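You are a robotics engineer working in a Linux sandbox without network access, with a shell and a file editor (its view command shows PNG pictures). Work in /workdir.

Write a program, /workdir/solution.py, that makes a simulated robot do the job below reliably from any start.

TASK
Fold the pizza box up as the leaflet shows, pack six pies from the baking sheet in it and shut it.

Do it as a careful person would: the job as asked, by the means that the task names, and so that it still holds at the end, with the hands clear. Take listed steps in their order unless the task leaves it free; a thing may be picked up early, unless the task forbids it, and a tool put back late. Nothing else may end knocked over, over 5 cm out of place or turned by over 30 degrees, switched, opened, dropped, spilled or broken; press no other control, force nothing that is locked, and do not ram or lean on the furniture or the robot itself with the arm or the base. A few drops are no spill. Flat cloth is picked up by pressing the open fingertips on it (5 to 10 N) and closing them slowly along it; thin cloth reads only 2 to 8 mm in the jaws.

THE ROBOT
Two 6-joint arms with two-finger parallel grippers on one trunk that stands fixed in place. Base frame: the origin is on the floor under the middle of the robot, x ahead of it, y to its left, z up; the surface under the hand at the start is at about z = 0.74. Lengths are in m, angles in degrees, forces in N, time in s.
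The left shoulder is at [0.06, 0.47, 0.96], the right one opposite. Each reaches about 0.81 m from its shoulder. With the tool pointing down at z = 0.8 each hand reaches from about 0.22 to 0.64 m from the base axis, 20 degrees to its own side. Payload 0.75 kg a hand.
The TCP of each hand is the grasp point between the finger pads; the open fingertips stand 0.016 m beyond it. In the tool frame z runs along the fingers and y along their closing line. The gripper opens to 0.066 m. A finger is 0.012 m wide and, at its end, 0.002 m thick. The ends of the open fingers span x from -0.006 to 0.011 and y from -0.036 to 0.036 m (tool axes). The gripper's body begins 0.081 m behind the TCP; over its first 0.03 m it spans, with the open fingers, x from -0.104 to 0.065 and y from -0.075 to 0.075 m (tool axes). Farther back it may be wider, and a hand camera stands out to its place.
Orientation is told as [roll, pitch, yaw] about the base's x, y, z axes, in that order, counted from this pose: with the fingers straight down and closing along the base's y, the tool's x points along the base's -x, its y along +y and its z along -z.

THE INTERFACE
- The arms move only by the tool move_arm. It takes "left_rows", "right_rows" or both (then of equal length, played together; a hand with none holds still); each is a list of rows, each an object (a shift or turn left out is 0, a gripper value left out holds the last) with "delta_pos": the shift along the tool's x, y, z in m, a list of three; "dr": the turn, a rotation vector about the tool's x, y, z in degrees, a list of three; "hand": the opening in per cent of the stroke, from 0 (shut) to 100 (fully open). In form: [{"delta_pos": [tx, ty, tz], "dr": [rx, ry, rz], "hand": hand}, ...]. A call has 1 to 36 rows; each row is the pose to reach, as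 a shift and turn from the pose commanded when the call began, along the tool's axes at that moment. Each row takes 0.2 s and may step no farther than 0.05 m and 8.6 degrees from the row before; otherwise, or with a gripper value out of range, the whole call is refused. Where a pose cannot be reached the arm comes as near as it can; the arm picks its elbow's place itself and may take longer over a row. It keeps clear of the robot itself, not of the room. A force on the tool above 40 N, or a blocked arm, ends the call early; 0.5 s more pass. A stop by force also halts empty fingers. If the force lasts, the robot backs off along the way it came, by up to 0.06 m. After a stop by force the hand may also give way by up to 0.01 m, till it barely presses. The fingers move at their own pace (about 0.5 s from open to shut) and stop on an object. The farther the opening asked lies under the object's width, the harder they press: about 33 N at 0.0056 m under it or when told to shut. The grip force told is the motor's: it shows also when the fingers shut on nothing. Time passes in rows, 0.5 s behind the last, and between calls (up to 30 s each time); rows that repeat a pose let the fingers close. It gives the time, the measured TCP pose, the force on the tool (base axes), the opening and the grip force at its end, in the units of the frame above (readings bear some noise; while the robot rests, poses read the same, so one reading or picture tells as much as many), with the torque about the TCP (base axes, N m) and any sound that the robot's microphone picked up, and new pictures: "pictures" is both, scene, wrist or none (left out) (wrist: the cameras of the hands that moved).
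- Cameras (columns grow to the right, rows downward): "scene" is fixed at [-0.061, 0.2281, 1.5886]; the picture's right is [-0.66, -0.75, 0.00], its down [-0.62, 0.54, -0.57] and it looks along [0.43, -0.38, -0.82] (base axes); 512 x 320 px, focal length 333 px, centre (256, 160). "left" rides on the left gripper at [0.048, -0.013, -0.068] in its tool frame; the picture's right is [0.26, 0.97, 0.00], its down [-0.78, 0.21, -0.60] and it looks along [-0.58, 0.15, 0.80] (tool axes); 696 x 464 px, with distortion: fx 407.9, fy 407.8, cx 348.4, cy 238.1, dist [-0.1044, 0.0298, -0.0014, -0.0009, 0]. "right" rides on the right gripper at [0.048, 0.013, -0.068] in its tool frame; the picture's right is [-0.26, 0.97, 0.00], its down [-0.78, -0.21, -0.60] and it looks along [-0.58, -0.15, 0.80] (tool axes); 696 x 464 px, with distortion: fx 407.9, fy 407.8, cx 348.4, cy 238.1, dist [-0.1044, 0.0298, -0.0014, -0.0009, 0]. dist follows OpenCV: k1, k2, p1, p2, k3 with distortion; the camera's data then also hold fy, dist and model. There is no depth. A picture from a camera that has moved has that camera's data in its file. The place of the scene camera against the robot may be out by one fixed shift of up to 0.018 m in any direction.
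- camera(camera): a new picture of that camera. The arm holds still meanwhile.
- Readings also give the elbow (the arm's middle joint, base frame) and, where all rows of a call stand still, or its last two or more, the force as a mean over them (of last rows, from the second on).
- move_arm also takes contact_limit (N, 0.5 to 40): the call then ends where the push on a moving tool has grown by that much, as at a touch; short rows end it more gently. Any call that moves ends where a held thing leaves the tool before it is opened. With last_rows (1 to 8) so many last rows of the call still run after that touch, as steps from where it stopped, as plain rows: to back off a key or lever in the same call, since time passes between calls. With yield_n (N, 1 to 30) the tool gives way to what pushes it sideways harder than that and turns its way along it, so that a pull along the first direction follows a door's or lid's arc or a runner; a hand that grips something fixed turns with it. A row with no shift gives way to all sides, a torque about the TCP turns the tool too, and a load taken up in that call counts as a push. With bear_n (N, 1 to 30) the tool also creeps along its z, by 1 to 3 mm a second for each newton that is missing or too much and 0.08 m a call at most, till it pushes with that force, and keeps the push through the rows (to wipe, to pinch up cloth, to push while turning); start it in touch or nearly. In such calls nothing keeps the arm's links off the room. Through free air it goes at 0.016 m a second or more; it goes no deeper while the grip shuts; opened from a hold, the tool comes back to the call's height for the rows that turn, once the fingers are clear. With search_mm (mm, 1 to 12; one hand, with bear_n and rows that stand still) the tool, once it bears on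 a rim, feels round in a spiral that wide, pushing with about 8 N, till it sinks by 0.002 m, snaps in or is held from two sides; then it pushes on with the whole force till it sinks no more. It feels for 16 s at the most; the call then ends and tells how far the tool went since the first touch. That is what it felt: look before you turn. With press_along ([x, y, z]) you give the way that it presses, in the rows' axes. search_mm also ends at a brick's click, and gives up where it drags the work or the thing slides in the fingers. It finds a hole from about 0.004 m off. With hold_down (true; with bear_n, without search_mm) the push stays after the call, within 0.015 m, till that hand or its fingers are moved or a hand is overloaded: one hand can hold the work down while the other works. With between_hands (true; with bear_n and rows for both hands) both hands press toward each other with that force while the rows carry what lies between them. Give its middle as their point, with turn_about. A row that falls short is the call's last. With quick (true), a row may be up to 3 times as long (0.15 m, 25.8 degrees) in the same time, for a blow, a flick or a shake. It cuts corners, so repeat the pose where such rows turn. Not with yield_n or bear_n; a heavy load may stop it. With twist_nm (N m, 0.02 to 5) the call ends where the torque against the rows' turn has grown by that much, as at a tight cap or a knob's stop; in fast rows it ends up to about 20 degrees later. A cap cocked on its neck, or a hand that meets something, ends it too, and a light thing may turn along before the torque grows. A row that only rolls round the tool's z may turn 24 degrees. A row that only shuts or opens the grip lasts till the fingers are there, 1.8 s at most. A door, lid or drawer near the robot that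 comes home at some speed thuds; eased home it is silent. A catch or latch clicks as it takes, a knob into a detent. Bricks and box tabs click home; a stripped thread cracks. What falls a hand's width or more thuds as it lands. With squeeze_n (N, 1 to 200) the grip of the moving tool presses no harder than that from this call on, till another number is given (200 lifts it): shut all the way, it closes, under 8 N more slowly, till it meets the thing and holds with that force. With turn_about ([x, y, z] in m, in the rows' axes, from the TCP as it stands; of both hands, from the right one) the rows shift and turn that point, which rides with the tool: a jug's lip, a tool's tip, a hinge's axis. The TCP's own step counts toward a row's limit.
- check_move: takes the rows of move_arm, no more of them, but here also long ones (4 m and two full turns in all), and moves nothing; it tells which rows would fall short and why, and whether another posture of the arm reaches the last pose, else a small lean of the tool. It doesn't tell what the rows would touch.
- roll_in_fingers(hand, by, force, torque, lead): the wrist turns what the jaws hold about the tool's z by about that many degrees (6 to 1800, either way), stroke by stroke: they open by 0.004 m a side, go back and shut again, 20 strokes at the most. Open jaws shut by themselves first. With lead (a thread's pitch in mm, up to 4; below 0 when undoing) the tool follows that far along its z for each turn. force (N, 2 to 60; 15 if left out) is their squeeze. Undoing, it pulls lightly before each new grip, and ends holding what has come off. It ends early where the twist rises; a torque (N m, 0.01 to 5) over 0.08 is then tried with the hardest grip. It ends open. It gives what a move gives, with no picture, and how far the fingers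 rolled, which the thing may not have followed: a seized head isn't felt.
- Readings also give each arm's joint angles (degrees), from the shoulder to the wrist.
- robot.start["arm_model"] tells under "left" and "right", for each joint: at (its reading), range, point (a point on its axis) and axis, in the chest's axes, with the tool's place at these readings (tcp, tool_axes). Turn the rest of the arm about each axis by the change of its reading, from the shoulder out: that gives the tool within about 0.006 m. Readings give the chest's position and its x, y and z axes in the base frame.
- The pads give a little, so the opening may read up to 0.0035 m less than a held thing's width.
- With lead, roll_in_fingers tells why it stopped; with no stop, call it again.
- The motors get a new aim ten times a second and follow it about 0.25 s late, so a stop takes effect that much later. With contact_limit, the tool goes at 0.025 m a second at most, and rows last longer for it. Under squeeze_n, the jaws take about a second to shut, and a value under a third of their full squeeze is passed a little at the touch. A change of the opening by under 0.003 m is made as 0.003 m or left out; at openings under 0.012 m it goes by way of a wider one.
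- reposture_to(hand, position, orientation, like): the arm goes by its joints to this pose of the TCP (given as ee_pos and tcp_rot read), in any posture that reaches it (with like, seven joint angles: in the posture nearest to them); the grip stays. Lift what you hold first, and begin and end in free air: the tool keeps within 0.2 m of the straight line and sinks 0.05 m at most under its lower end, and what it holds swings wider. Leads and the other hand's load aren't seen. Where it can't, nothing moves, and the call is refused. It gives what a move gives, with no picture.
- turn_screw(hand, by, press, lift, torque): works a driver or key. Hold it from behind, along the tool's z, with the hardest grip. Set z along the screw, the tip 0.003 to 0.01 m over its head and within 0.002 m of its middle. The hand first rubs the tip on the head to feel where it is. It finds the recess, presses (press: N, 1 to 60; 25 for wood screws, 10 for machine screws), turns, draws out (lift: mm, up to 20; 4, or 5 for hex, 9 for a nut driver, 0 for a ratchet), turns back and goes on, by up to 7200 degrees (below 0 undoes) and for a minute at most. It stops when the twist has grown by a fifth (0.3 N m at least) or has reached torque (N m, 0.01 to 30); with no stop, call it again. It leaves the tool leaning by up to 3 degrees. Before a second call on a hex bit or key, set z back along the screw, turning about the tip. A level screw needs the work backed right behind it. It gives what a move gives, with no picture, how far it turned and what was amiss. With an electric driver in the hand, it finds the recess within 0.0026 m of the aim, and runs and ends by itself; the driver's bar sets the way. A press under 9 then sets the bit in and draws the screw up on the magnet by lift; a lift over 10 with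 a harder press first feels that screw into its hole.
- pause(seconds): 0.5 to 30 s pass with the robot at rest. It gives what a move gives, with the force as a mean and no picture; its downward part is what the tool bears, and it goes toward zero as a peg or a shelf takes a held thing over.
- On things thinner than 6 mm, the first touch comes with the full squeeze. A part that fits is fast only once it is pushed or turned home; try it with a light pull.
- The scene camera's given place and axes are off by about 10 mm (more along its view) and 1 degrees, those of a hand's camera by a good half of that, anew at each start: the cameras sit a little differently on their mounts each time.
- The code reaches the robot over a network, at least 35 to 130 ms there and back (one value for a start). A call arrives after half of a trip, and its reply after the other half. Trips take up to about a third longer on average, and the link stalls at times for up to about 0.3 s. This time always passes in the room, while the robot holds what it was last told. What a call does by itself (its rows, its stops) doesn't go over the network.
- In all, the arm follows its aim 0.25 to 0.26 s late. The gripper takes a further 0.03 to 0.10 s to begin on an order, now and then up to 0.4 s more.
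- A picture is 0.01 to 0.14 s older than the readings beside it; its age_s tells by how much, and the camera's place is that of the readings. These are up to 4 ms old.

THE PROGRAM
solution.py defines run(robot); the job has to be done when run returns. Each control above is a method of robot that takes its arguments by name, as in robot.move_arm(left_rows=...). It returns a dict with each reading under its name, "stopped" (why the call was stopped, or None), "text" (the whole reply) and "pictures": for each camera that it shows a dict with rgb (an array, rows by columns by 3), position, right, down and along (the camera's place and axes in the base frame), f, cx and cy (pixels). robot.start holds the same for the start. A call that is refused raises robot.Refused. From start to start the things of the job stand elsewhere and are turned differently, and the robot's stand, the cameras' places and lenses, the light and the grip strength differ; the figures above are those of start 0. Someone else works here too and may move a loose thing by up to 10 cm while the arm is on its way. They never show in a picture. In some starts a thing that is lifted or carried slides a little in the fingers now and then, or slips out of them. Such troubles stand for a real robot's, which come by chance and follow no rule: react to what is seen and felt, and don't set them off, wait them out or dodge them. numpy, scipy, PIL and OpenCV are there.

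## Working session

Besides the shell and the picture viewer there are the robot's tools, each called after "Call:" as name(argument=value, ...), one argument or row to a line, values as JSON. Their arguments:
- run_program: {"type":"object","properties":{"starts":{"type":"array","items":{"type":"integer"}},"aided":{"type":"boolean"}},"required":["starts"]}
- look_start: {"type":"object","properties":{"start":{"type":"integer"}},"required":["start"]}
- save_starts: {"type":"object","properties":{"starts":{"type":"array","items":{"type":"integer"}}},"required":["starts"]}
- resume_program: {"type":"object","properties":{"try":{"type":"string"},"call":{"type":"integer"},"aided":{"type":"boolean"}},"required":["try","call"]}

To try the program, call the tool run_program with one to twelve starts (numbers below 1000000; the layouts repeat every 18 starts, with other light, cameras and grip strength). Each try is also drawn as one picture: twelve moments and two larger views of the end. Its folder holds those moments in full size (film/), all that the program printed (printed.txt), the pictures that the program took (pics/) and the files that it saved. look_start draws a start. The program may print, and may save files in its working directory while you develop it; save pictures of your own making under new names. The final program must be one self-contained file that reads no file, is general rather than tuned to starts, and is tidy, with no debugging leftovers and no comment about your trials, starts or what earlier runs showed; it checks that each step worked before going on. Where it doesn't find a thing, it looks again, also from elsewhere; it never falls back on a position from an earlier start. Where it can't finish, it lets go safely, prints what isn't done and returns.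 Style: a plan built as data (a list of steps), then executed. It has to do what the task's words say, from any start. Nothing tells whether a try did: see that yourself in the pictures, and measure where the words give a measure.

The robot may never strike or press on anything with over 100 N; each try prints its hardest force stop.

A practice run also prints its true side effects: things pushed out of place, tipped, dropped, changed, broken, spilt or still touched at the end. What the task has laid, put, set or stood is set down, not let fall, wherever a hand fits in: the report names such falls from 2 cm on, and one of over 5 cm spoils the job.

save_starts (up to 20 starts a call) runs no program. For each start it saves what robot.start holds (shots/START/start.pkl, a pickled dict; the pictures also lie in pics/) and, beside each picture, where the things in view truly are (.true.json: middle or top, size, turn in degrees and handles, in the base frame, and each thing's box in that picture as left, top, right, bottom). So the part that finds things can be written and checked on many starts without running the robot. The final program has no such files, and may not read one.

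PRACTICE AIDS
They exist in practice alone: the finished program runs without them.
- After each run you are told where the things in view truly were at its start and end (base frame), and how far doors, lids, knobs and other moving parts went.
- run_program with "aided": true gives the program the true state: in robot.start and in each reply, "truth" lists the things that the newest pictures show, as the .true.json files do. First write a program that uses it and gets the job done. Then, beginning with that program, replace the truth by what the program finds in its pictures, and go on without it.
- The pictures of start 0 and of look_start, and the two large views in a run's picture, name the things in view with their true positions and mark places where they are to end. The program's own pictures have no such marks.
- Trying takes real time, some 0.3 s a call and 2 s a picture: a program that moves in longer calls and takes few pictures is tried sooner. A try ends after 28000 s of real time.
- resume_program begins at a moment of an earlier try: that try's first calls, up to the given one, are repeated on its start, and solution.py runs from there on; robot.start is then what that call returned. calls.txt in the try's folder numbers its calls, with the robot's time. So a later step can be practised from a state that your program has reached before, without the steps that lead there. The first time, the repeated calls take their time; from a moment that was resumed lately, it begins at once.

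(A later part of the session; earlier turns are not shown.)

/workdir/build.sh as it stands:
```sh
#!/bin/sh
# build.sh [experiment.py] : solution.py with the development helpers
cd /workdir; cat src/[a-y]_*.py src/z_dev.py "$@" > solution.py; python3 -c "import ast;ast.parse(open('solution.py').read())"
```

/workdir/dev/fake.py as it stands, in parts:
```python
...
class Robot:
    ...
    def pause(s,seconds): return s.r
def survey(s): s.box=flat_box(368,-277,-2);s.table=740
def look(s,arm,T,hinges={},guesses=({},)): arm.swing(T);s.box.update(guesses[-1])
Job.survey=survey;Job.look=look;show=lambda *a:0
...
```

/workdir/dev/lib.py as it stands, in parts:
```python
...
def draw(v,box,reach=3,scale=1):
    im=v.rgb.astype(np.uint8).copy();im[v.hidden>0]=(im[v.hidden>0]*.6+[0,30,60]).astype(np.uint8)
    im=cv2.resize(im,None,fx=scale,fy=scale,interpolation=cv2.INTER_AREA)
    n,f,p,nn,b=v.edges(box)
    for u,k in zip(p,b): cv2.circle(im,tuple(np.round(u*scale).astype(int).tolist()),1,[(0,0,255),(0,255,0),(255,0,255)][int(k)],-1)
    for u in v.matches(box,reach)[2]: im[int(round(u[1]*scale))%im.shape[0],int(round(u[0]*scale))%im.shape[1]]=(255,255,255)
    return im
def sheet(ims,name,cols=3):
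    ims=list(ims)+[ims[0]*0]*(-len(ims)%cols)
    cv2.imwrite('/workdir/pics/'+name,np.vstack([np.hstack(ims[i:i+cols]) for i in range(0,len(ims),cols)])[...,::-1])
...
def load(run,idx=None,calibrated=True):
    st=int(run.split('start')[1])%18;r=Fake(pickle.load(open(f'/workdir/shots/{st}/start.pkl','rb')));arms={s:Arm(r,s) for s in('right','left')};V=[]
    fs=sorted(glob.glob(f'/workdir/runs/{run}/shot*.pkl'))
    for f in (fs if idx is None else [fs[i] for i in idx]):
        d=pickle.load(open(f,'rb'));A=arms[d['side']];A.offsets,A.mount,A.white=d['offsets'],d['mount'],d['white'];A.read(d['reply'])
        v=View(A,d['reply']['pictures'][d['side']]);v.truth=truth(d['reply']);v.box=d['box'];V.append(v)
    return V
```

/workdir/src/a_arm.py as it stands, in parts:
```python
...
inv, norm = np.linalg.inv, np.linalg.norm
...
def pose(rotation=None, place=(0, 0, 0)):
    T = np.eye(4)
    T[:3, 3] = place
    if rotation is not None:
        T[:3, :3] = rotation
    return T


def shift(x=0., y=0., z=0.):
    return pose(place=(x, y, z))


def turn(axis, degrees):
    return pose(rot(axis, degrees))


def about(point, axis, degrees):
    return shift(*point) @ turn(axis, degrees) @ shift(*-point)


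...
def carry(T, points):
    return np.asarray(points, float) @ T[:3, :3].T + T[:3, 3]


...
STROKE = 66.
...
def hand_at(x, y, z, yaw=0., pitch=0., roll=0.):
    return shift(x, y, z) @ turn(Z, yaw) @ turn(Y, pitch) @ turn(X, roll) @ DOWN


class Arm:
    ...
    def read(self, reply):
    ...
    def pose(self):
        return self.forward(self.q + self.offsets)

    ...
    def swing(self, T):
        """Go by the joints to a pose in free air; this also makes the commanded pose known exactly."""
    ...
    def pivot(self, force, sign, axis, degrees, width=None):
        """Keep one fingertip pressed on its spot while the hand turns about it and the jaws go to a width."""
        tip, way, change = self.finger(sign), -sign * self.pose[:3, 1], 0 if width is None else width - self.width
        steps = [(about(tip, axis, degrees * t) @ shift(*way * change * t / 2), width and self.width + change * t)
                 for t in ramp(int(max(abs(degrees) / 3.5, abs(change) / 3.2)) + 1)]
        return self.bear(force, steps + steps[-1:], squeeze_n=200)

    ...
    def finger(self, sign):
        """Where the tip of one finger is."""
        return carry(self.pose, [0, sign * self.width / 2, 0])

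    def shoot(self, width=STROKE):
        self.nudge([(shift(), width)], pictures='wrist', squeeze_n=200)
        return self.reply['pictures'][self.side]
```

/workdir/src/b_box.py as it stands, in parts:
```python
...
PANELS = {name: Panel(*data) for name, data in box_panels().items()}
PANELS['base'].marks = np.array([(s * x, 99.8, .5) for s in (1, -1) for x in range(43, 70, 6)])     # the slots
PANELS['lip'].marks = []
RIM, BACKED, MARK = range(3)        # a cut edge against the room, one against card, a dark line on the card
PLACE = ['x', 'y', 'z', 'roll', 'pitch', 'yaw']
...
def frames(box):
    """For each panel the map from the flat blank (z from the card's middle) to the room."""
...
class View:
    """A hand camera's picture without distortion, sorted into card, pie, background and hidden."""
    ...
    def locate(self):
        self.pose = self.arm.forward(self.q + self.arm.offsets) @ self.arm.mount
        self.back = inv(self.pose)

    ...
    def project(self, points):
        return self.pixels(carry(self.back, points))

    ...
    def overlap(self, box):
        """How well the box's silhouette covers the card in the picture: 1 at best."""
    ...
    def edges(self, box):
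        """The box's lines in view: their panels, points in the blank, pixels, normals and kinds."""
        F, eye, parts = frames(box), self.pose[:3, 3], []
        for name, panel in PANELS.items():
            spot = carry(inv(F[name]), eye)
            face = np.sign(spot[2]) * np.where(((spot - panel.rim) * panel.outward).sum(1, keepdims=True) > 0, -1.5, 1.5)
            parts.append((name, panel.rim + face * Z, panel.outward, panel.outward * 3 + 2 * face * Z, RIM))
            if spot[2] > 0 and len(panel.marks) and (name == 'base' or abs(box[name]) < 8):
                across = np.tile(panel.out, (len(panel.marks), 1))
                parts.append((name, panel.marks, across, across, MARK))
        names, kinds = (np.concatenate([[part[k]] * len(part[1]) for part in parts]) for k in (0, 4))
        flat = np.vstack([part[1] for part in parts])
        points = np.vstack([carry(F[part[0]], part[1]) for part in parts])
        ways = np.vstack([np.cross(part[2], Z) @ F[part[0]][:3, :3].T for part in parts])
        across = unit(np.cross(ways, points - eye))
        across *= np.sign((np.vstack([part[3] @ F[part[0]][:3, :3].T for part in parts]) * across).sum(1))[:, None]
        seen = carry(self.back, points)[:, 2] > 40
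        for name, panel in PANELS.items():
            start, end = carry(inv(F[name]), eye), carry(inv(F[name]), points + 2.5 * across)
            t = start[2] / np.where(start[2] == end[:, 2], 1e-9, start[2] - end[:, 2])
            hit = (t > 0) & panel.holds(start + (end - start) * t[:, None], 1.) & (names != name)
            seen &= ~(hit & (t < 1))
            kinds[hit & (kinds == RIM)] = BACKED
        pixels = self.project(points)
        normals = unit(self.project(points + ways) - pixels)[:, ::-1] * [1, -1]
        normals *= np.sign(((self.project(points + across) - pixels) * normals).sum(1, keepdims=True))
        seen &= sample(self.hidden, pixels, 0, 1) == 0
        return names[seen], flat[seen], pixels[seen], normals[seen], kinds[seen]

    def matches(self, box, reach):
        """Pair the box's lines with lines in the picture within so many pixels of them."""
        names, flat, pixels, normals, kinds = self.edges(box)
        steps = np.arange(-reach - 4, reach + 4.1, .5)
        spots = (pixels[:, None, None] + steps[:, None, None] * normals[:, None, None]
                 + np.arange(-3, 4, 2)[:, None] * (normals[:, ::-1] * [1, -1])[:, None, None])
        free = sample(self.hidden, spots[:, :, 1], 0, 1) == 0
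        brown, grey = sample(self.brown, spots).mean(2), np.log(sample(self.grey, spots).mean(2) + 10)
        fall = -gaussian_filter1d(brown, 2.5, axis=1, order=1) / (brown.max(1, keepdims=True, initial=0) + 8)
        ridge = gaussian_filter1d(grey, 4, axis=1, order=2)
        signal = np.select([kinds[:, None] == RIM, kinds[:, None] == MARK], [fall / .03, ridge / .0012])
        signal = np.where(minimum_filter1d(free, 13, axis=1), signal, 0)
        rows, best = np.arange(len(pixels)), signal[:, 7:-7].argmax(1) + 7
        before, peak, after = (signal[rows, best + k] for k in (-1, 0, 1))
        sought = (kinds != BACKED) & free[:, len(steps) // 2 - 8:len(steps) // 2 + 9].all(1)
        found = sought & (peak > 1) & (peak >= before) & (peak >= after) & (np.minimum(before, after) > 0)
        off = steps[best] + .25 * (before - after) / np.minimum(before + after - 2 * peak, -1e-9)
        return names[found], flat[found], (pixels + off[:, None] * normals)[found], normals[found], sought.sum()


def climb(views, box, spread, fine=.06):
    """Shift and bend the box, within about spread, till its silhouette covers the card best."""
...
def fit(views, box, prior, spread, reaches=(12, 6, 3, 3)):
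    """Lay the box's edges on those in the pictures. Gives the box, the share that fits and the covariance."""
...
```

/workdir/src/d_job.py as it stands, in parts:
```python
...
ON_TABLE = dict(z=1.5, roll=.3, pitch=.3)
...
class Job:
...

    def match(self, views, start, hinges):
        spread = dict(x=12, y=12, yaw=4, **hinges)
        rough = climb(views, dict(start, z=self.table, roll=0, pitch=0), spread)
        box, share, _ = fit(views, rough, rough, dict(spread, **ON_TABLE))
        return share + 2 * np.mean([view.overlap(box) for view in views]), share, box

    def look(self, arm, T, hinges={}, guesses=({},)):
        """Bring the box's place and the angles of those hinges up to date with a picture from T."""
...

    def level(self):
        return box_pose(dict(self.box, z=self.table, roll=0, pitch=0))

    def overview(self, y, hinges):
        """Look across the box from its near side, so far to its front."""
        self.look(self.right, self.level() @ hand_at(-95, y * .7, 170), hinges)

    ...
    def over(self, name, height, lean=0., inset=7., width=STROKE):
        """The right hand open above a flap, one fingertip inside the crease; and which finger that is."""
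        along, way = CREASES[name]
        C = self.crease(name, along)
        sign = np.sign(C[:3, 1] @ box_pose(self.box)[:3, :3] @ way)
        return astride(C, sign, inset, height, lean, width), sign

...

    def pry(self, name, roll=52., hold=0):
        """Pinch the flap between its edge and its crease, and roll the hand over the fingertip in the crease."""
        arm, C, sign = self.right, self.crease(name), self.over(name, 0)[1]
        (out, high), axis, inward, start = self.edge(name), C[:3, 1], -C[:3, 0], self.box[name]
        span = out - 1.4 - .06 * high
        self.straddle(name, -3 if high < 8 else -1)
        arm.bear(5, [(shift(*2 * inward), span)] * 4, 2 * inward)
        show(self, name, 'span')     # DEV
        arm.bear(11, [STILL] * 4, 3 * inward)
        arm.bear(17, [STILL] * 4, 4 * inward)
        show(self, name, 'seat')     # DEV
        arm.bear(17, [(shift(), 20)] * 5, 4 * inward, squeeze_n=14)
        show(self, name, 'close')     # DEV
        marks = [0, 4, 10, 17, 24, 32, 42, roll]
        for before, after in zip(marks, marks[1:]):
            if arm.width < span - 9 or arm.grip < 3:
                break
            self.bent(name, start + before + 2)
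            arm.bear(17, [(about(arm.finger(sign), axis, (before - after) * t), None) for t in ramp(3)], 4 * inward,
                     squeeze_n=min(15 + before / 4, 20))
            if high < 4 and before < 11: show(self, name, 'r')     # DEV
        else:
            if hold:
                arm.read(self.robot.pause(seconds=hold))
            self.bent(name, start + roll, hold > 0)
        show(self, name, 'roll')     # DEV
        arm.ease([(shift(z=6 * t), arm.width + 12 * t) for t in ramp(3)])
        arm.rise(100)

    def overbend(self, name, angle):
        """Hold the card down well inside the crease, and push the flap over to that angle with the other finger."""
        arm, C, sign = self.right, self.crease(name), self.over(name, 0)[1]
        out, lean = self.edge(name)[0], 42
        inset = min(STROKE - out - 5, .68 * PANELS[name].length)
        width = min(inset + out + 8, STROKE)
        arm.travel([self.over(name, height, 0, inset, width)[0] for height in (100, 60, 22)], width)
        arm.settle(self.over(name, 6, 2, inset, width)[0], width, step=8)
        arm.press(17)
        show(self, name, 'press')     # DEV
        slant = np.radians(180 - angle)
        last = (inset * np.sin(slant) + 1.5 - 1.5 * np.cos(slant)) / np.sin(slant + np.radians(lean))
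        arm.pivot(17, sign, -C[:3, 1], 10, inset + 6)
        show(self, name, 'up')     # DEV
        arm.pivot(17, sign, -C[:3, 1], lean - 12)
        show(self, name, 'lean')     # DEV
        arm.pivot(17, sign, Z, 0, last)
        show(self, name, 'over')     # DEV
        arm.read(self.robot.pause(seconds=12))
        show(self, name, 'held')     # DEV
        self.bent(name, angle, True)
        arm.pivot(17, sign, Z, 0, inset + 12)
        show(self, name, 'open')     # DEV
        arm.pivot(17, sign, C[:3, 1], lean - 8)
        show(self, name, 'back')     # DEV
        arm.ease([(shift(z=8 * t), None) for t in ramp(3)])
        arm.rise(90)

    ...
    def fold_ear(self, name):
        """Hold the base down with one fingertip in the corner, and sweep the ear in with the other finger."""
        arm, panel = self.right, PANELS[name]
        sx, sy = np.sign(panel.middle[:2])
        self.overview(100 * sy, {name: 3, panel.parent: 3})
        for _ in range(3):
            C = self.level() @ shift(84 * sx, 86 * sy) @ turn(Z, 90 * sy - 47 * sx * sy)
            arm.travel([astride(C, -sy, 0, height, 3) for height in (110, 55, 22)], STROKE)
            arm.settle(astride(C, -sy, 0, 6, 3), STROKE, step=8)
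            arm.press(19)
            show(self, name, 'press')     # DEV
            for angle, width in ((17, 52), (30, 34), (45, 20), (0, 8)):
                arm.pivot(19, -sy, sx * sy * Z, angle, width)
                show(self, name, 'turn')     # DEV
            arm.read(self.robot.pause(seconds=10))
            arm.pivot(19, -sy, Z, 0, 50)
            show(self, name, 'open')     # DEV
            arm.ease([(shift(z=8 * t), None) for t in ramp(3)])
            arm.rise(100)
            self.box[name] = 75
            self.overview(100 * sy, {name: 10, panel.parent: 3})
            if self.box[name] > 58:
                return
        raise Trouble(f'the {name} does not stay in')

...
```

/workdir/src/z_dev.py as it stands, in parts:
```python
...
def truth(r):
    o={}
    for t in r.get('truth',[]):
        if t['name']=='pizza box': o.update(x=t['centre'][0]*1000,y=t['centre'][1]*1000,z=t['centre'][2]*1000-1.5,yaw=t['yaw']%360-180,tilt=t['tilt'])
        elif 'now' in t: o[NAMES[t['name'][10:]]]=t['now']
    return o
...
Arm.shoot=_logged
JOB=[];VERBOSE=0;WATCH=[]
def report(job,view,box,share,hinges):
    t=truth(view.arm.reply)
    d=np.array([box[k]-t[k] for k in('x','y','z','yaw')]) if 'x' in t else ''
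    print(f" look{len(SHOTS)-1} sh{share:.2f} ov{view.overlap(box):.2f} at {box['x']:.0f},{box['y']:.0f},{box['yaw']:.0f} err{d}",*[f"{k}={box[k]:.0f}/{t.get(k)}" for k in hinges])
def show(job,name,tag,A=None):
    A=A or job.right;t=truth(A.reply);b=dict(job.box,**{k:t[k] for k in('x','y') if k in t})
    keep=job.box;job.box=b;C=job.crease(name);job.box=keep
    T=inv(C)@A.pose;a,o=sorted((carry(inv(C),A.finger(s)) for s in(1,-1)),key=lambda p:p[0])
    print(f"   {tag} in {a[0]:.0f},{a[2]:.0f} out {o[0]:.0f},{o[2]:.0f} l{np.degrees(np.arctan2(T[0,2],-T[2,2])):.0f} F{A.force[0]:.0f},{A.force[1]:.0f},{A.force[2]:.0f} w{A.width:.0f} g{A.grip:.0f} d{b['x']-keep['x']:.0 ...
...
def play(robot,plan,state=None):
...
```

```bash
cd /workdir; python3 - <<'E'
s=open('src/d_job.py').read()
a=s.index("        slant = np.radians(180 - angle)");b=s.index("        arm.read(self.robot.pause(seconds=12))\n        show(self, name, 'held')")
s=s[:a]+'''        arm.pivot(17, sign, -C[:3, 1], 10, inset + 6)
        arm.pivot(17, sign, -C[:3, 1], lean - 12)
        show(self, name, 'lean')     # DEV
        for _ in range(4):
            out, _, high = carry(inv(C), arm.finger(-sign)) - 1.5 * Z
            slant = np.radians(180 - angle)
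            gap = (out * np.sin(slant) + high * np.cos(slant) - 1.5) / np.sin(slant + np.radians(lean))
            if gap < 1.5 or arm.width < 12:
                break
            arm.pivot(17, sign, Z, 0, max(arm.width - np.clip(gap, 3.2, 13), 8))
            show(self, name, 'over')     # DEV
'''+s[b:]
s=s.replace("        show(self, name, 'held')     # DEV\n","")
s=s.replace('''        arm.pivot(17, sign, Z, 0, inset + 12)
        show(self, name, 'open')     # DEV
''','''        arm.pivot(17, sign, Z, 0, inset + 12)
''')
s=s.replace("shift(84 * sx, 86 * sy) @ turn(Z, 90 * sy - 47 * sx * sy)","shift(76 * sx, 80 * sy) @ turn(Z, 90 * sy - 55 * sx * sy)")
s=s.replace('''((17, 52), (30, 34), (45, 20), (0, 8)):
                arm.pivot(19, -sy, sx * sy * Z, angle, width)
                show(self, name, 'turn')     # DEV
            arm.read(self.robot.pause(seconds=10))
''','''((20, 55), (35, 40), (38, 20), (0, 11)):
                arm.pivot(19, -sy, sx * sy * Z, angle, width)
            show(self, name, 'turn')     # DEV
''')
s=s.replace("arm.pivot(19, -sy, Z, 0, 50)","arm.pivot(19, -sy, Z, 0, 60)")
s=s.replace("self.box[name] = 75","self.box[name] = 62").replace("if self.box[name] > 58:","if self.box[name] > 48:")
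s=s.replace('''        """Look across the box from its near side, so far to its front."""
        self.look(self.right, self.level() @ hand_at(-95, y * .7, 170), hinges)''','''        """Look along the box toward its front (end 1) or its back (-1)."""
        self.look(self.right, self.level() @ hand_at(0, -20 * end, 165, 90 * end), dict(hinges, **{'far side': 6, 'near side': 6}))''').replace("def overview(self, y, hinges)","def overview(self, end, hinges={})")
s=s.replace("self.overview(100 * sy, {name: 3, panel.parent: 3})","self.overview(sy)").replace("self.overview(100 * sy, {name: 10, panel.parent: 3})","self.overview(sy, {name: 8})")
open('src/d_job.py','w').write(s)
s=open('src/a_arm.py').read()
s=s.replace('''        steps = [(about(tip, axis, degrees * t) @ shift(*way * change * t / 2), width''','''        share = .5 + .2 * abs(way[2]) * -np.sign(change)     # a leaning hand must not lift the fingertip
        steps = [(about(tip, axis, degrees * t) @ shift(*way * change * share * t), width''')
open('src/a_arm.py','w').write(s)
s=open('src/z_dev.py').read()
s=s.replace("    print(f\" look{","    if not QUIET or share<.5: print(f\" look{").replace("VERBOSE=0;","VERBOSE=0;QUIET=0;")
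open('src/z_dev.py','w').write(s)
E
cat > exp/e1.py <<'E'
def watch(job,*a): WATCH[:]=a
def frontlook(job):
    job.look(job.right, job.over('front',150)[0], {'front':4})
def run(robot):
    def w(job): job.box.update(top=6,lip=70)
    play(robot,[(w,),('inspect','far side'),('overbend','far side',150),('inspect','near side'),('overbend','near side',150),(watch,'top'),('inspect','lip'),('overbend','lip',138),(watch,'far side','near side'),('fold_ear','far front ear'),('fold_ear','near front ear'),('fold_ear','near back ear'),('fold_ear','far back ear'),
    (watch,'far side','far front ear'),(frontlook,),('pry','front',52,12),(frontlook,),('pry','front',52,12),(frontlook,)],'/workdir/runs/027_start0/state307.pkl')
E
sed -i "s/            if high < 4 and before < 11: show(self, name, 'r')     # DEV/            if 0: show(self, name, 'r')     # DEV/; /show(self, name, 'seat')/d" src/d_job.py
./build.sh exp/e1.py; cd dev; python3 fake.py | grep -v ==
```

```text
!! jump right [ 23.4  26.6 121.6 -66.5  11.   -9.6] [ 24.   26.4 124.1 -95.3  11.2  19.6]
!! jump right [  24.4   26.2  126.5 -116.1   12.7   40.9] [ 23.8  26.3 124.1 -90.2  10.3  14.6]
!! jump right [ 23.8  26.3 124.1 -90.2  10.3  14.6] [ 23.2  26.6 121.5 -59.4  10.7 -16.6]
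```

Call:
resume_program(
  try="027_start0",
  call=307,
  aided=true,
)

```text
start 0: the program ran to its end; ended at 878 s after 154 calls; force stops 0; side effects: none; picture: runs/032_start0/film.png
truly, at the start (base frame, m): pizza box middle [0.368, -0.277, 0.741], turned 178.0 degrees; pie middle [0.316, 0.184, 0.755], turned -74.0 degrees; pizza box inside top [0.368, -0.279, 0.743], turned 178.0 degrees; pie middle [0.413, 0.118, 0.755], turned 138.0 degrees; pie middle [0.479, 0.215, 0.755], turned -148.0 degrees; pie middle [0.331, 0.102, 0.755], turned 175.0 degrees; pie middle [0.494, 0.134, 0.755], turned 101.0 degrees; pie middle [0.397, 0.2, 0.755], turned -111.0 degrees; baking sheet middle [0.405, 0.159, 0.744], turned 101.0 degrees; pizza box front wall middle [0.373, -0.145, 0.741], turned to -0.0 degrees (shut 90.0, open 0.0); pizza box wall top middle [0.374, -0.116, 0.741], turned to -0.0 degrees (shut 90.0, open 0.0); pizza box right front ear middle [0.246, -0.14, 0.741], turned to -0.0 degrees (shut 90.0, open 0.0); pizza box inner wall middle [0.375, -0.088, 0.741], turned to 0.0 degrees (shut 90.0, open 0.0); pizza box right side middle [0.241, -0.273, 0.741], turned to 0.0 degrees (shut 90.0, open 0.0); pizza box left front ear middle [0.5, -0.149, 0.741], turned to -0.0 degrees (shut 90.0, open 0.0); pizza box left side middle [0.495, -0.281, 0.741], turned to 0.0 degrees (shut 90.0, open 0.0)
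truly, at the end (base frame, m): pizza box middle [0.393, -0.308, 0.742], turned 179.0 degrees; pie middle [0.316, 0.184, 0.755], turned -74.0 degrees; pizza box inside top [0.393, -0.31, 0.743], turned 179.0 degrees; pie middle [0.413, 0.118, 0.755], turned 138.0 degrees; pie middle [0.479, 0.215, 0.755], turned -148.0 degrees; pie middle [0.331, 0.102, 0.755], turned 175.0 degrees; pie middle [0.494, 0.134, 0.755], turned 101.0 degrees; pie middle [0.397, 0.2, 0.755], turned -111.0 degrees; pizza box inner wall middle [0.396, -0.156, 0.796], turned to 60.3 degrees (shut 90.0, open 0.0); pizza box front wall middle [0.395, -0.179, 0.755], turned to 30.5 degrees (shut 90.0, open 0.0); pizza box left front ear middle [0.483, -0.19, 0.774], turned to 55.7 degrees (shut 90.0, open 0.0); pizza box right front ear middle [0.307, -0.187, 0.774], turned to 55.5 degrees (shut 90.0, open 0.0); pizza box left side middle [0.503, -0.31, 0.766], turned to 69.5 degrees (shut 90.0, open 0.0); pizza box right side middle [0.282, -0.306, 0.766], turned to 69.3 degrees (shut 90.0, open 0.0); pizza box left back ear middle [0.477, -0.427, 0.774], turned to 61.1 degrees (shut 90.0, open 0.0); pizza box right back ear middle [0.302, -0.425, 0.774], turned to 57.8 degrees (shut 90.0, open 0.0)
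truly, parts that move: pizza box front wall turns from 90 (shut) to 0 (open) degrees: -0 at the start, -0 to 62.9 on the way, 30.5 at the end; pizza box wall top turns from 90 (shut) to 0 (open) degrees: -0 at the start, -0 to 15.6 on the way, 7.7 at the end; pizza box right front ear turns from 90 (shut) to 0 (open) degrees: -0 at the start, -18.6 to 108.3 on the way, 55.5 at the end; pizza box inner wall turns from 90 (shut) to 0 (open) degrees: 0 at the start, 0 to 123.6 on the way, 60.3 at the end; pizza box right side turns from 90 (shut) to 0 (open) degrees: 0 at the start, 0 to 144.3 on the way, 69.3 at the end; pizza box left front ear turns from 90 (shut) to 0 (open) degrees: -0 at the start, -15.9 to 107.8 on the way, 55.7 at the end; pizza box left side turns from 90 (shut) to 0 (open) degrees: 0 at the start, 0 to 143.3 on the way, 69.5 at the end; pizza box right lid wing turns from 90 (shut) to 0 (open) degrees: 21.7 at the start, 21.7 to 21.7 on the way, 21.7 at the end
 5,-24 l2 F1,4,18 w11 g1 d-1,-18,-5 a108.3 far side=76.7 near side=77.1 
   open in -6,-25 out 42,-22 l2 F-4,-4,23 w60 g1 d-2,-20,-5 a54.4 far side=76.7 near side=76.3 
 look6 sh0.55 ov0.99 at 401,-282,-1 err[1.5 9.9 0.6 0.3] near front ear=64/50.2 far side=78/76.7 near side=77/76.1
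== fold_ear near back ear @ 394
 look7 sh0.90 ov0.99 at 402,-291,-1 err[ 1.7  1.3 -1.9  0.3] far side=76/76.7 near side=74/76.1
   press in -25,-23 out 13,-20 l2 F-1,0,22 w65 g0 d-2,-1,-0 a-5.7 far side=76.7 near side=76.1 
   turn in -20,-23 out -12,-23 l3 F2,-5,22 w10 g0 d-3,-1,-0 a111.3 far side=76.7 near side=84.6 
   open in -21,-23 out 27,-20 l2 F-5,-3,21 w60 g0 d-6,5,-0 a58.3 far side=76.7 near side=84.6 
 look8 sh0.86 ov0.99 at 398,-285,-1 err[ 1.8  1.  -0.9 -0.3] near back ear=63/58.3 far side=76/76.7 near side=83/84.6
== fold_ear far back ear @ 411
 look9 sh0.88 ov0.99 at 397,-285,-1 err[ 1.3  1.1 -1.  -0.3] far side=76/76.7 near side=83/84.6
   press in -25,-23 out 12,-20 l1 F3,1,20 w66 g0 d-1,-1,0 a-2.1 far side=76.7 near side=84.6 
   turn in -30,-23 out -21,-23 l2 F-7,-0,24 w11 g0 d-2,-3,-1 a120.3 far side=81.3 near side=84.6 
   open in -30,-23 out 17,-20 l2 F1,2,19 w59 g0 d-1,-3,-1 a61.6 far side=80.5 near side=84.6 
 look10 sh0.89 ov0.99 at 397,-287,-2 err[ 2.   1.3 -2.   0.4] far back ear=62/61.6 far side=80/80.5 near side=83/84.6
== watch far side far front ear @ 429
== frontlook @ 429
 look11 sh0.44 ov0.93 at 397,-275,-2 err[ 1.6 13.5 -0.9  0.4] front=2/0.0
== pry front 52 12 @ 431
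   touch in 3,4 out 68,-0 l-3 F-2,-2,10 w66 g0 d-2,-13,-0 a0.0 far side=80.5 far front ear=55.3 
   span in 7,3 out 65,-0 l-3 F1,4,6 w58 g3 d-2,-13,-0 a0.0 far side=80.5 far front ear=55.3 
   close in 10,3 out 61,-0 l-3 F4,8,17 w51 g12 d-2,-13,-0 a-0.0 far side=80.5 far front ear=55.3 
   roll in 7,8 out 42,44 l47 F-1,5,18 w50 g19 d-2,-14,-0 a48.4 far side=72.9 far front ear=72.8 
== frontlook @ 448
 look12 sh0.60 ov0.92 at 402,-290,-1 err[ 6.1  1.3 -1.4  0.9] front=21/25.8
== pry front 52 12 @ 450
   touch in -13,3 out 53,1 l-1 F0,1,14 w66 g0 d-6,-1,-1 a25.8 far side=72.9 far front ear=55.7 
   span in -2,3 out 51,2 l-1 F4,6,5 w53 g4 d-6,-5,-1 a27.6 far side=72.4 far front ear=55.9 
   close in -0,3 out 22,2 l-3 F-2,-1,17 w22 g12 d-6,-6,0 a62.9 far side=69.5 far front ear=78.1 
   roll in -0,3 out 22,2 l-3 F-2,-1,17 w22 g12 d-6,-6,0 a62.9 far side=69.5 far front ear=78.1 
== frontlook @ 459
 look13 sh0.53 ov0.90 at 401,-307,-1 err[ 7.8  1.1 -1.2  0.5] front=36/30.5
== end @ 461
```

```bash
cd /workdir; head -42 runs/032_start0/printed.txt | cut -c1-150; cd dev; python3 - <<'E'
from lib import *
V=load('032_start0',[3,5,11,13])
ims=[]
for v in V:
    b=dict(v.box,**{k:x for k,x in v.truth.items() if k!='tilt'});b['y']+=1.3;b['x']+=1.5
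    ims.append(draw(v,b,scale=.8))
sheet(ims,'a.png',2)
E
```

```text
== w @ 307
== inspect far side @ 307
 look0 sh0.71 ov0.93 at 409,-269,4 err[2.  2.2 0.7 0.7] far side=76/75.6
== overbend far side 150 @ 309
   press in -33,3 out 21,5 l2 F0,-0,18 w54 g0 d-2,-2,-1 a75.6 
   lean in -33,4 out -4,30 l42 F-7,-0,26 w40 g0 d-2,-2,-1 a113.4 
   over in -32,4 out -12,21 l41 F4,1,22 w26 g0 d-3,-3,-1 a128.1 
   over in -27,7 out -14,19 l42 F2,0,2 w17 g2 d-3,-3,-1 a133.8  the held thing left the tool;
   over in -27,8 out -16,18 l41 F8,2,10 w14 g7 d-5,-3,-1 a137.3 
   over in -26,7 out -16,16 l42 F4,1,21 w14 g8 d-5,-3,-1 a138.9 
   back in -28,3 out 17,9 l8 F-1,-3,22 w45 g0 d-7,-4,-1 a85.2 
== inspect near side @ 326
 look1 sh0.53 ov0.98 at 403,-268,4 err[1.4 4.6 0.1 0.6] near side=78/78.4
== overbend near side 150 @ 328
   press in -36,3 out 17,4 l2 F-3,-2,20 w53 g0 d-1,-5,-1 a78.4 
   lean in -35,4 out -6,30 l42 F-3,-4,20 w39 g0 d-1,-5,-1 a113.4 
   over in -33,4 out -14,21 l42 F-8,-8,20 w25 g0 d-1,-5,-1 a128.8 
   over in -29,7 out -18,17 l43 F-2,-1,7 w15 g4 d-1,-5,-1 a138.8  the held thing left the tool;
   over in -28,8 out -19,16 l43 F-4,-3,20 w13 g9 d-1,-5,-1 a141.0 
   over in -28,7 out -19,16 l43 F-9,-4,20 w13 g9 d-1,-5,-1 a142.3 
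   back in -31,3 out 13,10 l9 F-5,-1,21 w45 g0 d-1,-4,-1 a85.9 
== watch top @ 344
== inspect lip @ 344
 look2 sh0.55 ov0.98 at 406,-271,3 err[3.4 2.4 0.5 0.4] lip=71/69.9
== overbend lip 138 @ 346
   press in -32,2 out 19,4 l2 F3,2,17 w51 g0 d-3,-2,-0 a69.9 top=6.2 
   lean in -33,3 out -4,27 l40 F-4,-2,23 w38 g0 d-3,-2,-0 a103.9 top=11.7 
   over in -31,3 out -14,18 l40 F1,3,17 w23 g0 d-3,-2,-0 a123.6 top=13.6 
   back in -31,2 out 11,8 l8 F-3,-0,24 w43 g0 d-3,-2,-0 a75.0 top=7.9 
== watch far side near side @ 359
== fold_ear far front ear @ 359
 look3 sh0.51 ov0.98 at 402,-273,4 err[1.4 7.1 1.7 0. ] far side=87/85.2 near side=87/85.9
   press in -17,-25 out 21,-21 l2 F2,2,19 w66 g0 d-1,-7,-0 a-1.6 far side=85.2 near side=85.9 
   turn in -13,-24 out -5,-24 l2 F-0,1,18 w11 g0 d-1,-7,-0 a107.8 far side=76.7 near side=85.9 
   open in -14,-25 out 34,-22 l2 F2,4,20 w60 g0 d-0,-8,-0 a55.7 far side=76.8 near side=85.8 
 look4 sh0.52 ov0.98 at 403,-272,4 err[ 0.5  8.6  1.  -0.1] far front ear=73/55.7 far side=78/76.7 near side=87/85.8
== fold_ear near front ear @ 377
 look5 sh0.52 ov0.98 at 402,-272,4 err[ 0.4  8.6  1.  -0.2] far side=78/76.7 near side=87/85.8
   press in -15,-25 out 22,-21 l2 F-0,1,20 w66 g0 d-0,-9,0 a-5.3 far side=76.7 near side=85.8 
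   turn in -4,-24 out 5,-24 l2 F1,4,18 w11 g1 d-1,-18,-5 a108.3 far side=76.7 near side=77.1 
   open in -6,-25 out 42,-22 l2 F-4,-4,23 w60 g1 d-2,-20,-5 a54.4 far side=76.7 near side=76.3 
 look6 sh0.55 ov0.99 at 401,-282,-1 err[1.5 9.9 0.6 0.3] near front ear=64/50.2 far side=78/76.7 near side=77/76.1
```

View /workdir/pics/a.png

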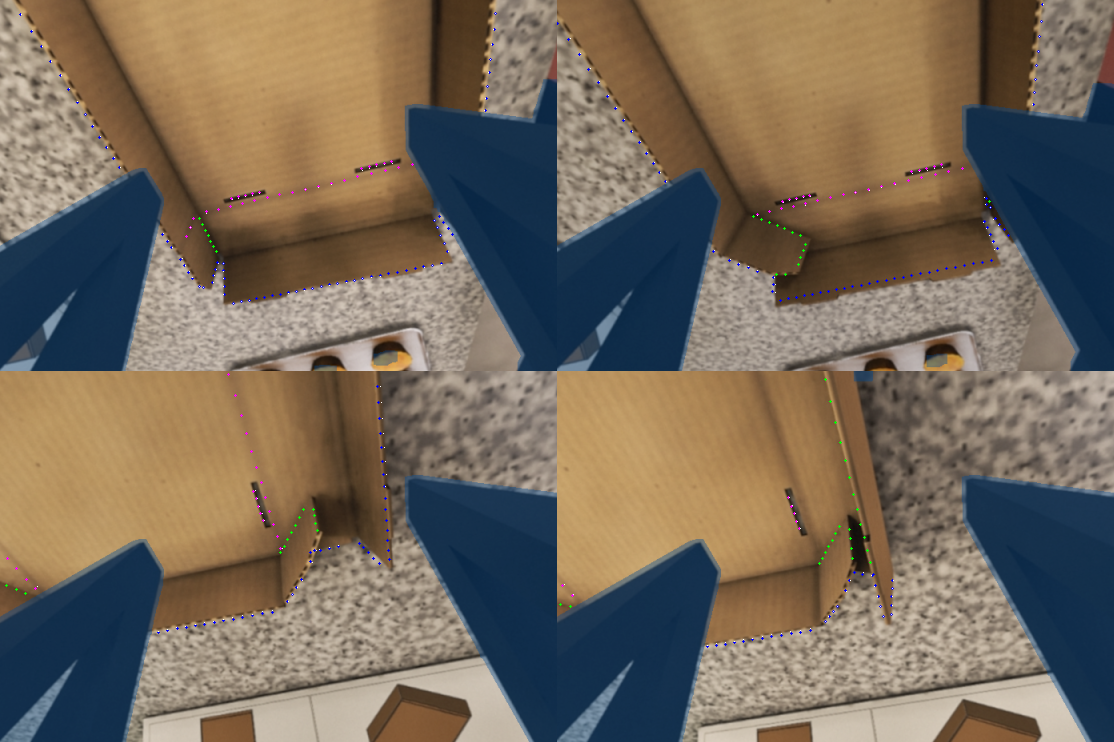

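```bash
cd /workdir
python3 - <<'E'
s=open('src/b_box.py').read()
s=s.replace("RIM, BACKED, MARK = range(3)        # a cut edge against the room, one against card, a dark line on the card",
"RIM, BACKED, MARK, FOLD = range(4)      # a cut edge against the room, one against card, a dark line, an inner corner")
s=s.replace("PANELS['lip'].marks = []\n","")
s=s.replace('''            if spot[2] > 0 and len(panel.marks) and (name == 'base' or abs(box[name]) < 8):
                across = np.tile(panel.out, (len(panel.marks), 1))
                parts.append((name, panel.marks, across, across, MARK))
''','''            if spot[2] > 0 and len(panel.marks):
                across = np.tile(panel.out, (len(panel.marks), 1))
                if name == 'base' or abs(box[name]) < 20 and name != 'lip':
                    parts.append((name, panel.marks, across, across, MARK))
                elif 20 <= box[name] < 110 and carry(inv(F[panel.parent]), eye)[2] > 0:
                    parts.append((name, panel.marks + across * box[name] / 65, across, across, FOLD))
''')
s=s.replace('''        signal = np.select([kinds[:, None] == RIM, kinds[:, None] == MARK], [fall / .03, ridge / .0012])
''','''        step = abs(gaussian_filter1d(grey, 3, axis=1, order=1))
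        signal = np.select([kinds[:, None] == kind for kind in (RIM, MARK, FOLD)], [fall / .03, ridge / .0012, step / .012])
''')
open('src/b_box.py','w').write(s)
E
cat > dev/vt.py <<'E'
# offline test of Job.locate on stored shots, from disturbed priors
from lib import *
import multiprocessing as mp
def cases(runs):
    for run in runs:
        known={}
        for i,v in enumerate(load(run)):
            if v.box is None or 'x' not in v.truth: continue
            known.update({k:x for k,x in v.truth.items() if k!='tilt'})
            yield run,i,v,dict(v.box,**known),
def one(a):
    run,i,v,t=C[a];rng=np.random.default_rng(a);j=Job.__new__(Job);j.table=v.box['z'] if abs(v.box['z']-740)<3 else 740
    b=dict(t);b['x']+=rng.normal()*S+1.5;b['y']+=rng.normal()*S+2;b['yaw']+=rng.normal()*S/4
    for k in list(PANELS)[1:]:
        if b[k]>10: b[k]+=rng.normal()*7
    j.box=b;t0=time.time();share,box=j.locate([v],{})
    bad=[f'{k}:{box[k]-t[k]:.0f}' for k in v.truth if k in PANELS and abs(box[k]-t[k])>5]
    return f"{run[:3]}.{i} sh{share:.2f} ov{v.overlap(box):.2f} {np.array([box[k]-t[k] for k in('x','y','yaw')])} {' '.join(bad)}",time.time()-t0,np.hypot(box['x']-t['x']-1.3,box['y']-t['y']-1.8),share,len(bad)
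S=float(sys.argv[1]);C=list(cases(sys.argv[2:]))
with mp.Pool(2) as p: R=p.map(one,range(len(C)))
for r in R:
    if r[2]>2.5 or r[3]<.5: print(r[0])
print(len(R),'time',np.mean([r[1] for r in R]),'err',np.percentile([r[2] for r in R],[50,90,100]),'share',np.percentile([r[3] for r in R],[0,10,50])*100,'bad hinges',sum(r[4] for r in R))
E
python3 - <<'E'
s=open('/workdir/src/d_job.py').read()
a=s.index("    def match(self");b=s.index("    def level(self")
s=s[:a]+'''    def locate(self, views, hinges):
        """Fit the box to the pictures, starting from what is known. Gives the share of its lines that fit, and the box."""
        known = dict(self.box, z=self.table, roll=0, pitch=0)
        hinges = {**{name: 8 for name in list(PANELS)[1:] if known[name] > 12}, **hinges}
        spread, results = dict(x=10, y=10, yaw=3, **hinges), []
        rough = climb(views, known, spread)
        for start in [rough] + [climb(views, dict(rough, x=rough['x'] + x, y=rough['y'] + y), dict(spread, x=1, y=1))
                                for x, y in ((0, 8), (0, -8), (8, 0), (-8, 0))]:
            box, share, _ = fit(views, start, start, dict(spread, **ON_TABLE))
            results.append((share + 2 * np.mean([view.overlap(box) for view in views]), share, box))
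        _, share, box = max(results, key=lambda result: result[0])
        return share, dict(box, **{name: max(box[name], 0.) for name in hinges})

    def look(self, arm, T, hinges={}):
        """Bring the box's place and its angles up to date with a picture from T."""
        arm.swing(T)
        view = View(arm, arm.shoot())
        share, self.box = self.locate([view], hinges)
        report(self, view, self.box, share, hinges)     # DEV

'''+s[b:]
open('/workdir/src/d_job.py','w').write(s)
E
cd dev; export OMP_NUM_THREADS=1 OPENBLAS_NUM_THREADS=1; time python3 vt.py 4 029_start0 031_start0 032_start0 027_start0
```

```text
029.2 sh0.65 ov0.98 [-1.5  1.5  0.7] 
029.4 sh0.69 ov0.97 [-1.4  2.3  0.6] 
029.10 sh0.86 ov0.94 [-0.4  4.   0.5] near front ear:-6 far front ear:7 near side:-5
031.0 sh0.65 ov0.93 [-1.6  2.3  0.6] 
031.7 sh0.70 ov0.99 [-1.7  2.2  0.9] near back ear:-6 near side:11 near wing:7 near front ear:20
031.8 sh0.71 ov0.99 [-1.1  3.1  0.7] near back ear:11 near wing:8
032.0 sh0.61 ov0.93 [-1.6  2.5  0.7] far wing:-6 near side:-8
032.1 sh0.49 ov0.98 [-2.1  3.9  0.4] far side:-11
027.4 sh0.61 ov0.94 [-2.2  2.   0.7] near side:13
027.6 sh0.71 ov0.92 [ 3.3 -0.2  0.4] flap:-9 near side:-8
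42 time 2.3574331601460776 err [1.5 2.9 4. ] share [49.3 61.7 71. ] bad hinges 42
real	0m58.724s
user	1m40.453s
sys	0m0.945s
```

```bash
cd /workdir/dev; python3 - <<'E'
from lib import *
import collections
acc=collections.defaultdict(list)
for run in('031_start0','032_start0','029_start0'):
    known={}
    for i,v in enumerate(load(run)):
        if 'x' not in v.truth: continue
        known.update({k:x for k,x in v.truth.items() if k!='tilt'});b=dict(v.box,**known);b.update(x=b['x']+1.3,y=b['y']+1.8,yaw=b['yaw']+.3,z=740,roll=0,pitch=0)
        F=frames(b);names,flat,px,nn,_=v.matches(b,6)
        for n in set(names):
            m=(names==n)&(abs(flat@PANELS[n].out-PANELS[n].at)<2.5)
            if m.sum()>3 and n in v.truth:
                p=carry(F[n],flat[m]);d=((px[m]-v.project(p))*nn[m]).sum(1)*norm(p-v.pose[:3,3],axis=1)/408
                acc[n,b[n]>20].append(round(float(np.median(d)),1))
for k in sorted(acc): print(k[0],k[1],acc[k])
E
```

```text
back False [-1.0, -0.9, -0.6, 0.3, -0.5, -0.2, -0.5, -1.0, -0.2, -0.5, -1.3]
far side True [-2.9, -1.0, -0.2, -0.4, -0.1, -0.4, -1.0, -0.7, -1.2, -2.9, -0.8, -1.1, -1.2, -0.5, -0.8, -1.0, -1.6, -0.5, -0.7, -1.3, -0.8, -0.8, -0.2, -0.5, -0.7, -0.9, -0.8, -0.7, -1.1, -1.3, -1.2, -1.1]
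front False [-4.1, -4.0, -4.1, 0.7, 0.8, 0.8, 0.8, 0.3]
front True [-1.5]
lip True [-0.6, -1.3, -0.1, -0.4, -0.3, -0.7, 1.1, -0.5, 1.8, 0.8, -0.8, -0.3, 0.6, 0.3]
near side True [3.4, 1.9, 2.1, 1.2, -0.3, 2.1, 0.8, -4.0, -0.4, -0.1, -0.4, 0.1, -0.7, 3.2, 3.0, 3.3, -1.3, -3.0, -3.4, -2.9]
near wing True [3.8, -1.5, -1.7]
```

```bash
cd /workdir; python3 - <<'E'
s=open('src/b_box.py').read()
s=s.replace('''                elif 20 <= box[name] < 110 and carry(inv(F[panel.parent]), eye)[2] > 0:
                    parts.append((name, panel.marks + across * box[name] / 65, across, across, FOLD))''','''                elif 20 <= box[name] < 110 and spot[2] > 50 and carry(inv(F[panel.parent]), eye)[2] > 50:
                    parts.append((name, panel.marks + (across + .7 * Z) * box[name] / 65, across, across, FOLD))''')
open('src/b_box.py','w').write(s)
s=open('src/d_job.py').read()
s=s.replace("inset = min(STROKE - out - 5, .68 * PANELS[name].length)","inset = min(STROKE - out - 5, .86 * PANELS[name].length)")
s=s.replace("(0, 11)):","(0, 7)):").replace('''            show(self, name, 'turn')     # DEV
''','''            show(self, name, 'turn')     # DEV
            arm.read(self.robot.pause(seconds=10))
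''').replace("self.box[name] = 62","self.box[name] = 72").replace("if self.box[name] > 48:","if self.box[name] > 55:")
s=s.replace("[(shift(), 20)] * 5, 4 * inward, squeeze_n=14)","[(shift(), span - 7)] * 5, 4 * inward, squeeze_n=14)")
s=s.replace("if arm.width < span - 9 or arm.grip < 3:","if arm.grip < 3 and start + before < 35:")
s=s.replace("def pry(self, name, roll=52., hold=0):","def pry(self, name, hold=0):").replace("        span = out - 1.4 - .06 * high\n","        span, roll = out - 1.4 - .06 * high, min(52, 82 - start)\n")
s=s.replace("dict(hinges, **{'far side': 6, 'near side': 6}))","hinges)")
open('src/d_job.py','w').write(s)
E
cat > exp/e1.py <<'E'
def watch(job,*a): WATCH[:]=a
def frontlook(job):
    job.look(job.right, job.over('front',150)[0], {'front':4})
def run(robot):
    def w(job): job.box.update(top=6,lip=70)
    play(robot,[(w,),('inspect','far side'),('overbend','far side',150),('inspect','near side'),('overbend','near side',150),(watch,'top'),('inspect','lip'),('overbend','lip',145),(watch,'far side','near side'),('fold_ear','far front ear'),('fold_ear','near front ear'),('fold_ear','near back ear'),('fold_ear','far back ear'),
    (watch,'far side','far front ear','lip'),(frontlook,),('pry','front',12),(frontlook,),('pry','front',12),(frontlook,)],'/workdir/runs/027_start0/state307.pkl')
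E
sed -i 's/def look(s,arm,T,hinges={},guesses=({},)): arm.swing(T);s.box.update(guesses\[-1\])/def look(s,arm,T,hinges={}): arm.swing(T)/' dev/fake.py
./build.sh exp/e1.py; cd dev; python3 fake.py | grep -v ==;  OMP_NUM_THREADS=1 python3 vt.py 4 029_start0 031_start0 032_start0 027_start0
```

```text
!! jump right [ 23.7  25.7 122.8 -67.7  11.   -8.1] [ 24.3  25.5 125.2 -96.   11.3  20.6]
!! jump right [  24.7   25.3  127.8 -116.8   13.    42. ] [ 24.1  25.3 125.3 -91.9  10.4  16.6]
!! jump right [ 24.1  25.3 125.3 -91.9  10.4  16.6] [ 23.6  25.7 122.8 -61.4  10.6 -14.3]
031.3 sh0.53 ov0.98 [ 0.3 -4.5  0.2] near side:7 lip:-15 far front ear:-11
031.8 sh0.69 ov0.99 [-1.5  3.3  0.7] near back ear:10 near wing:10
031.9 sh0.70 ov0.99 [-1.6  2.3  0.3] near back ear:15 near wing:6
032.1 sh0.48 ov0.98 [-2.2  3.8  0.4] far side:-11
032.13 sh0.68 ov0.94 [-0.1  5.5 -0.7] front:5
027.6 sh0.71 ov0.92 [ 3.4 -0.3  0.4] flap:-9 near side:-8
42 time 2.1371785004933677 err [1.3 3.  6.4] share [48.  66.7 72.9] bad hinges 44
```

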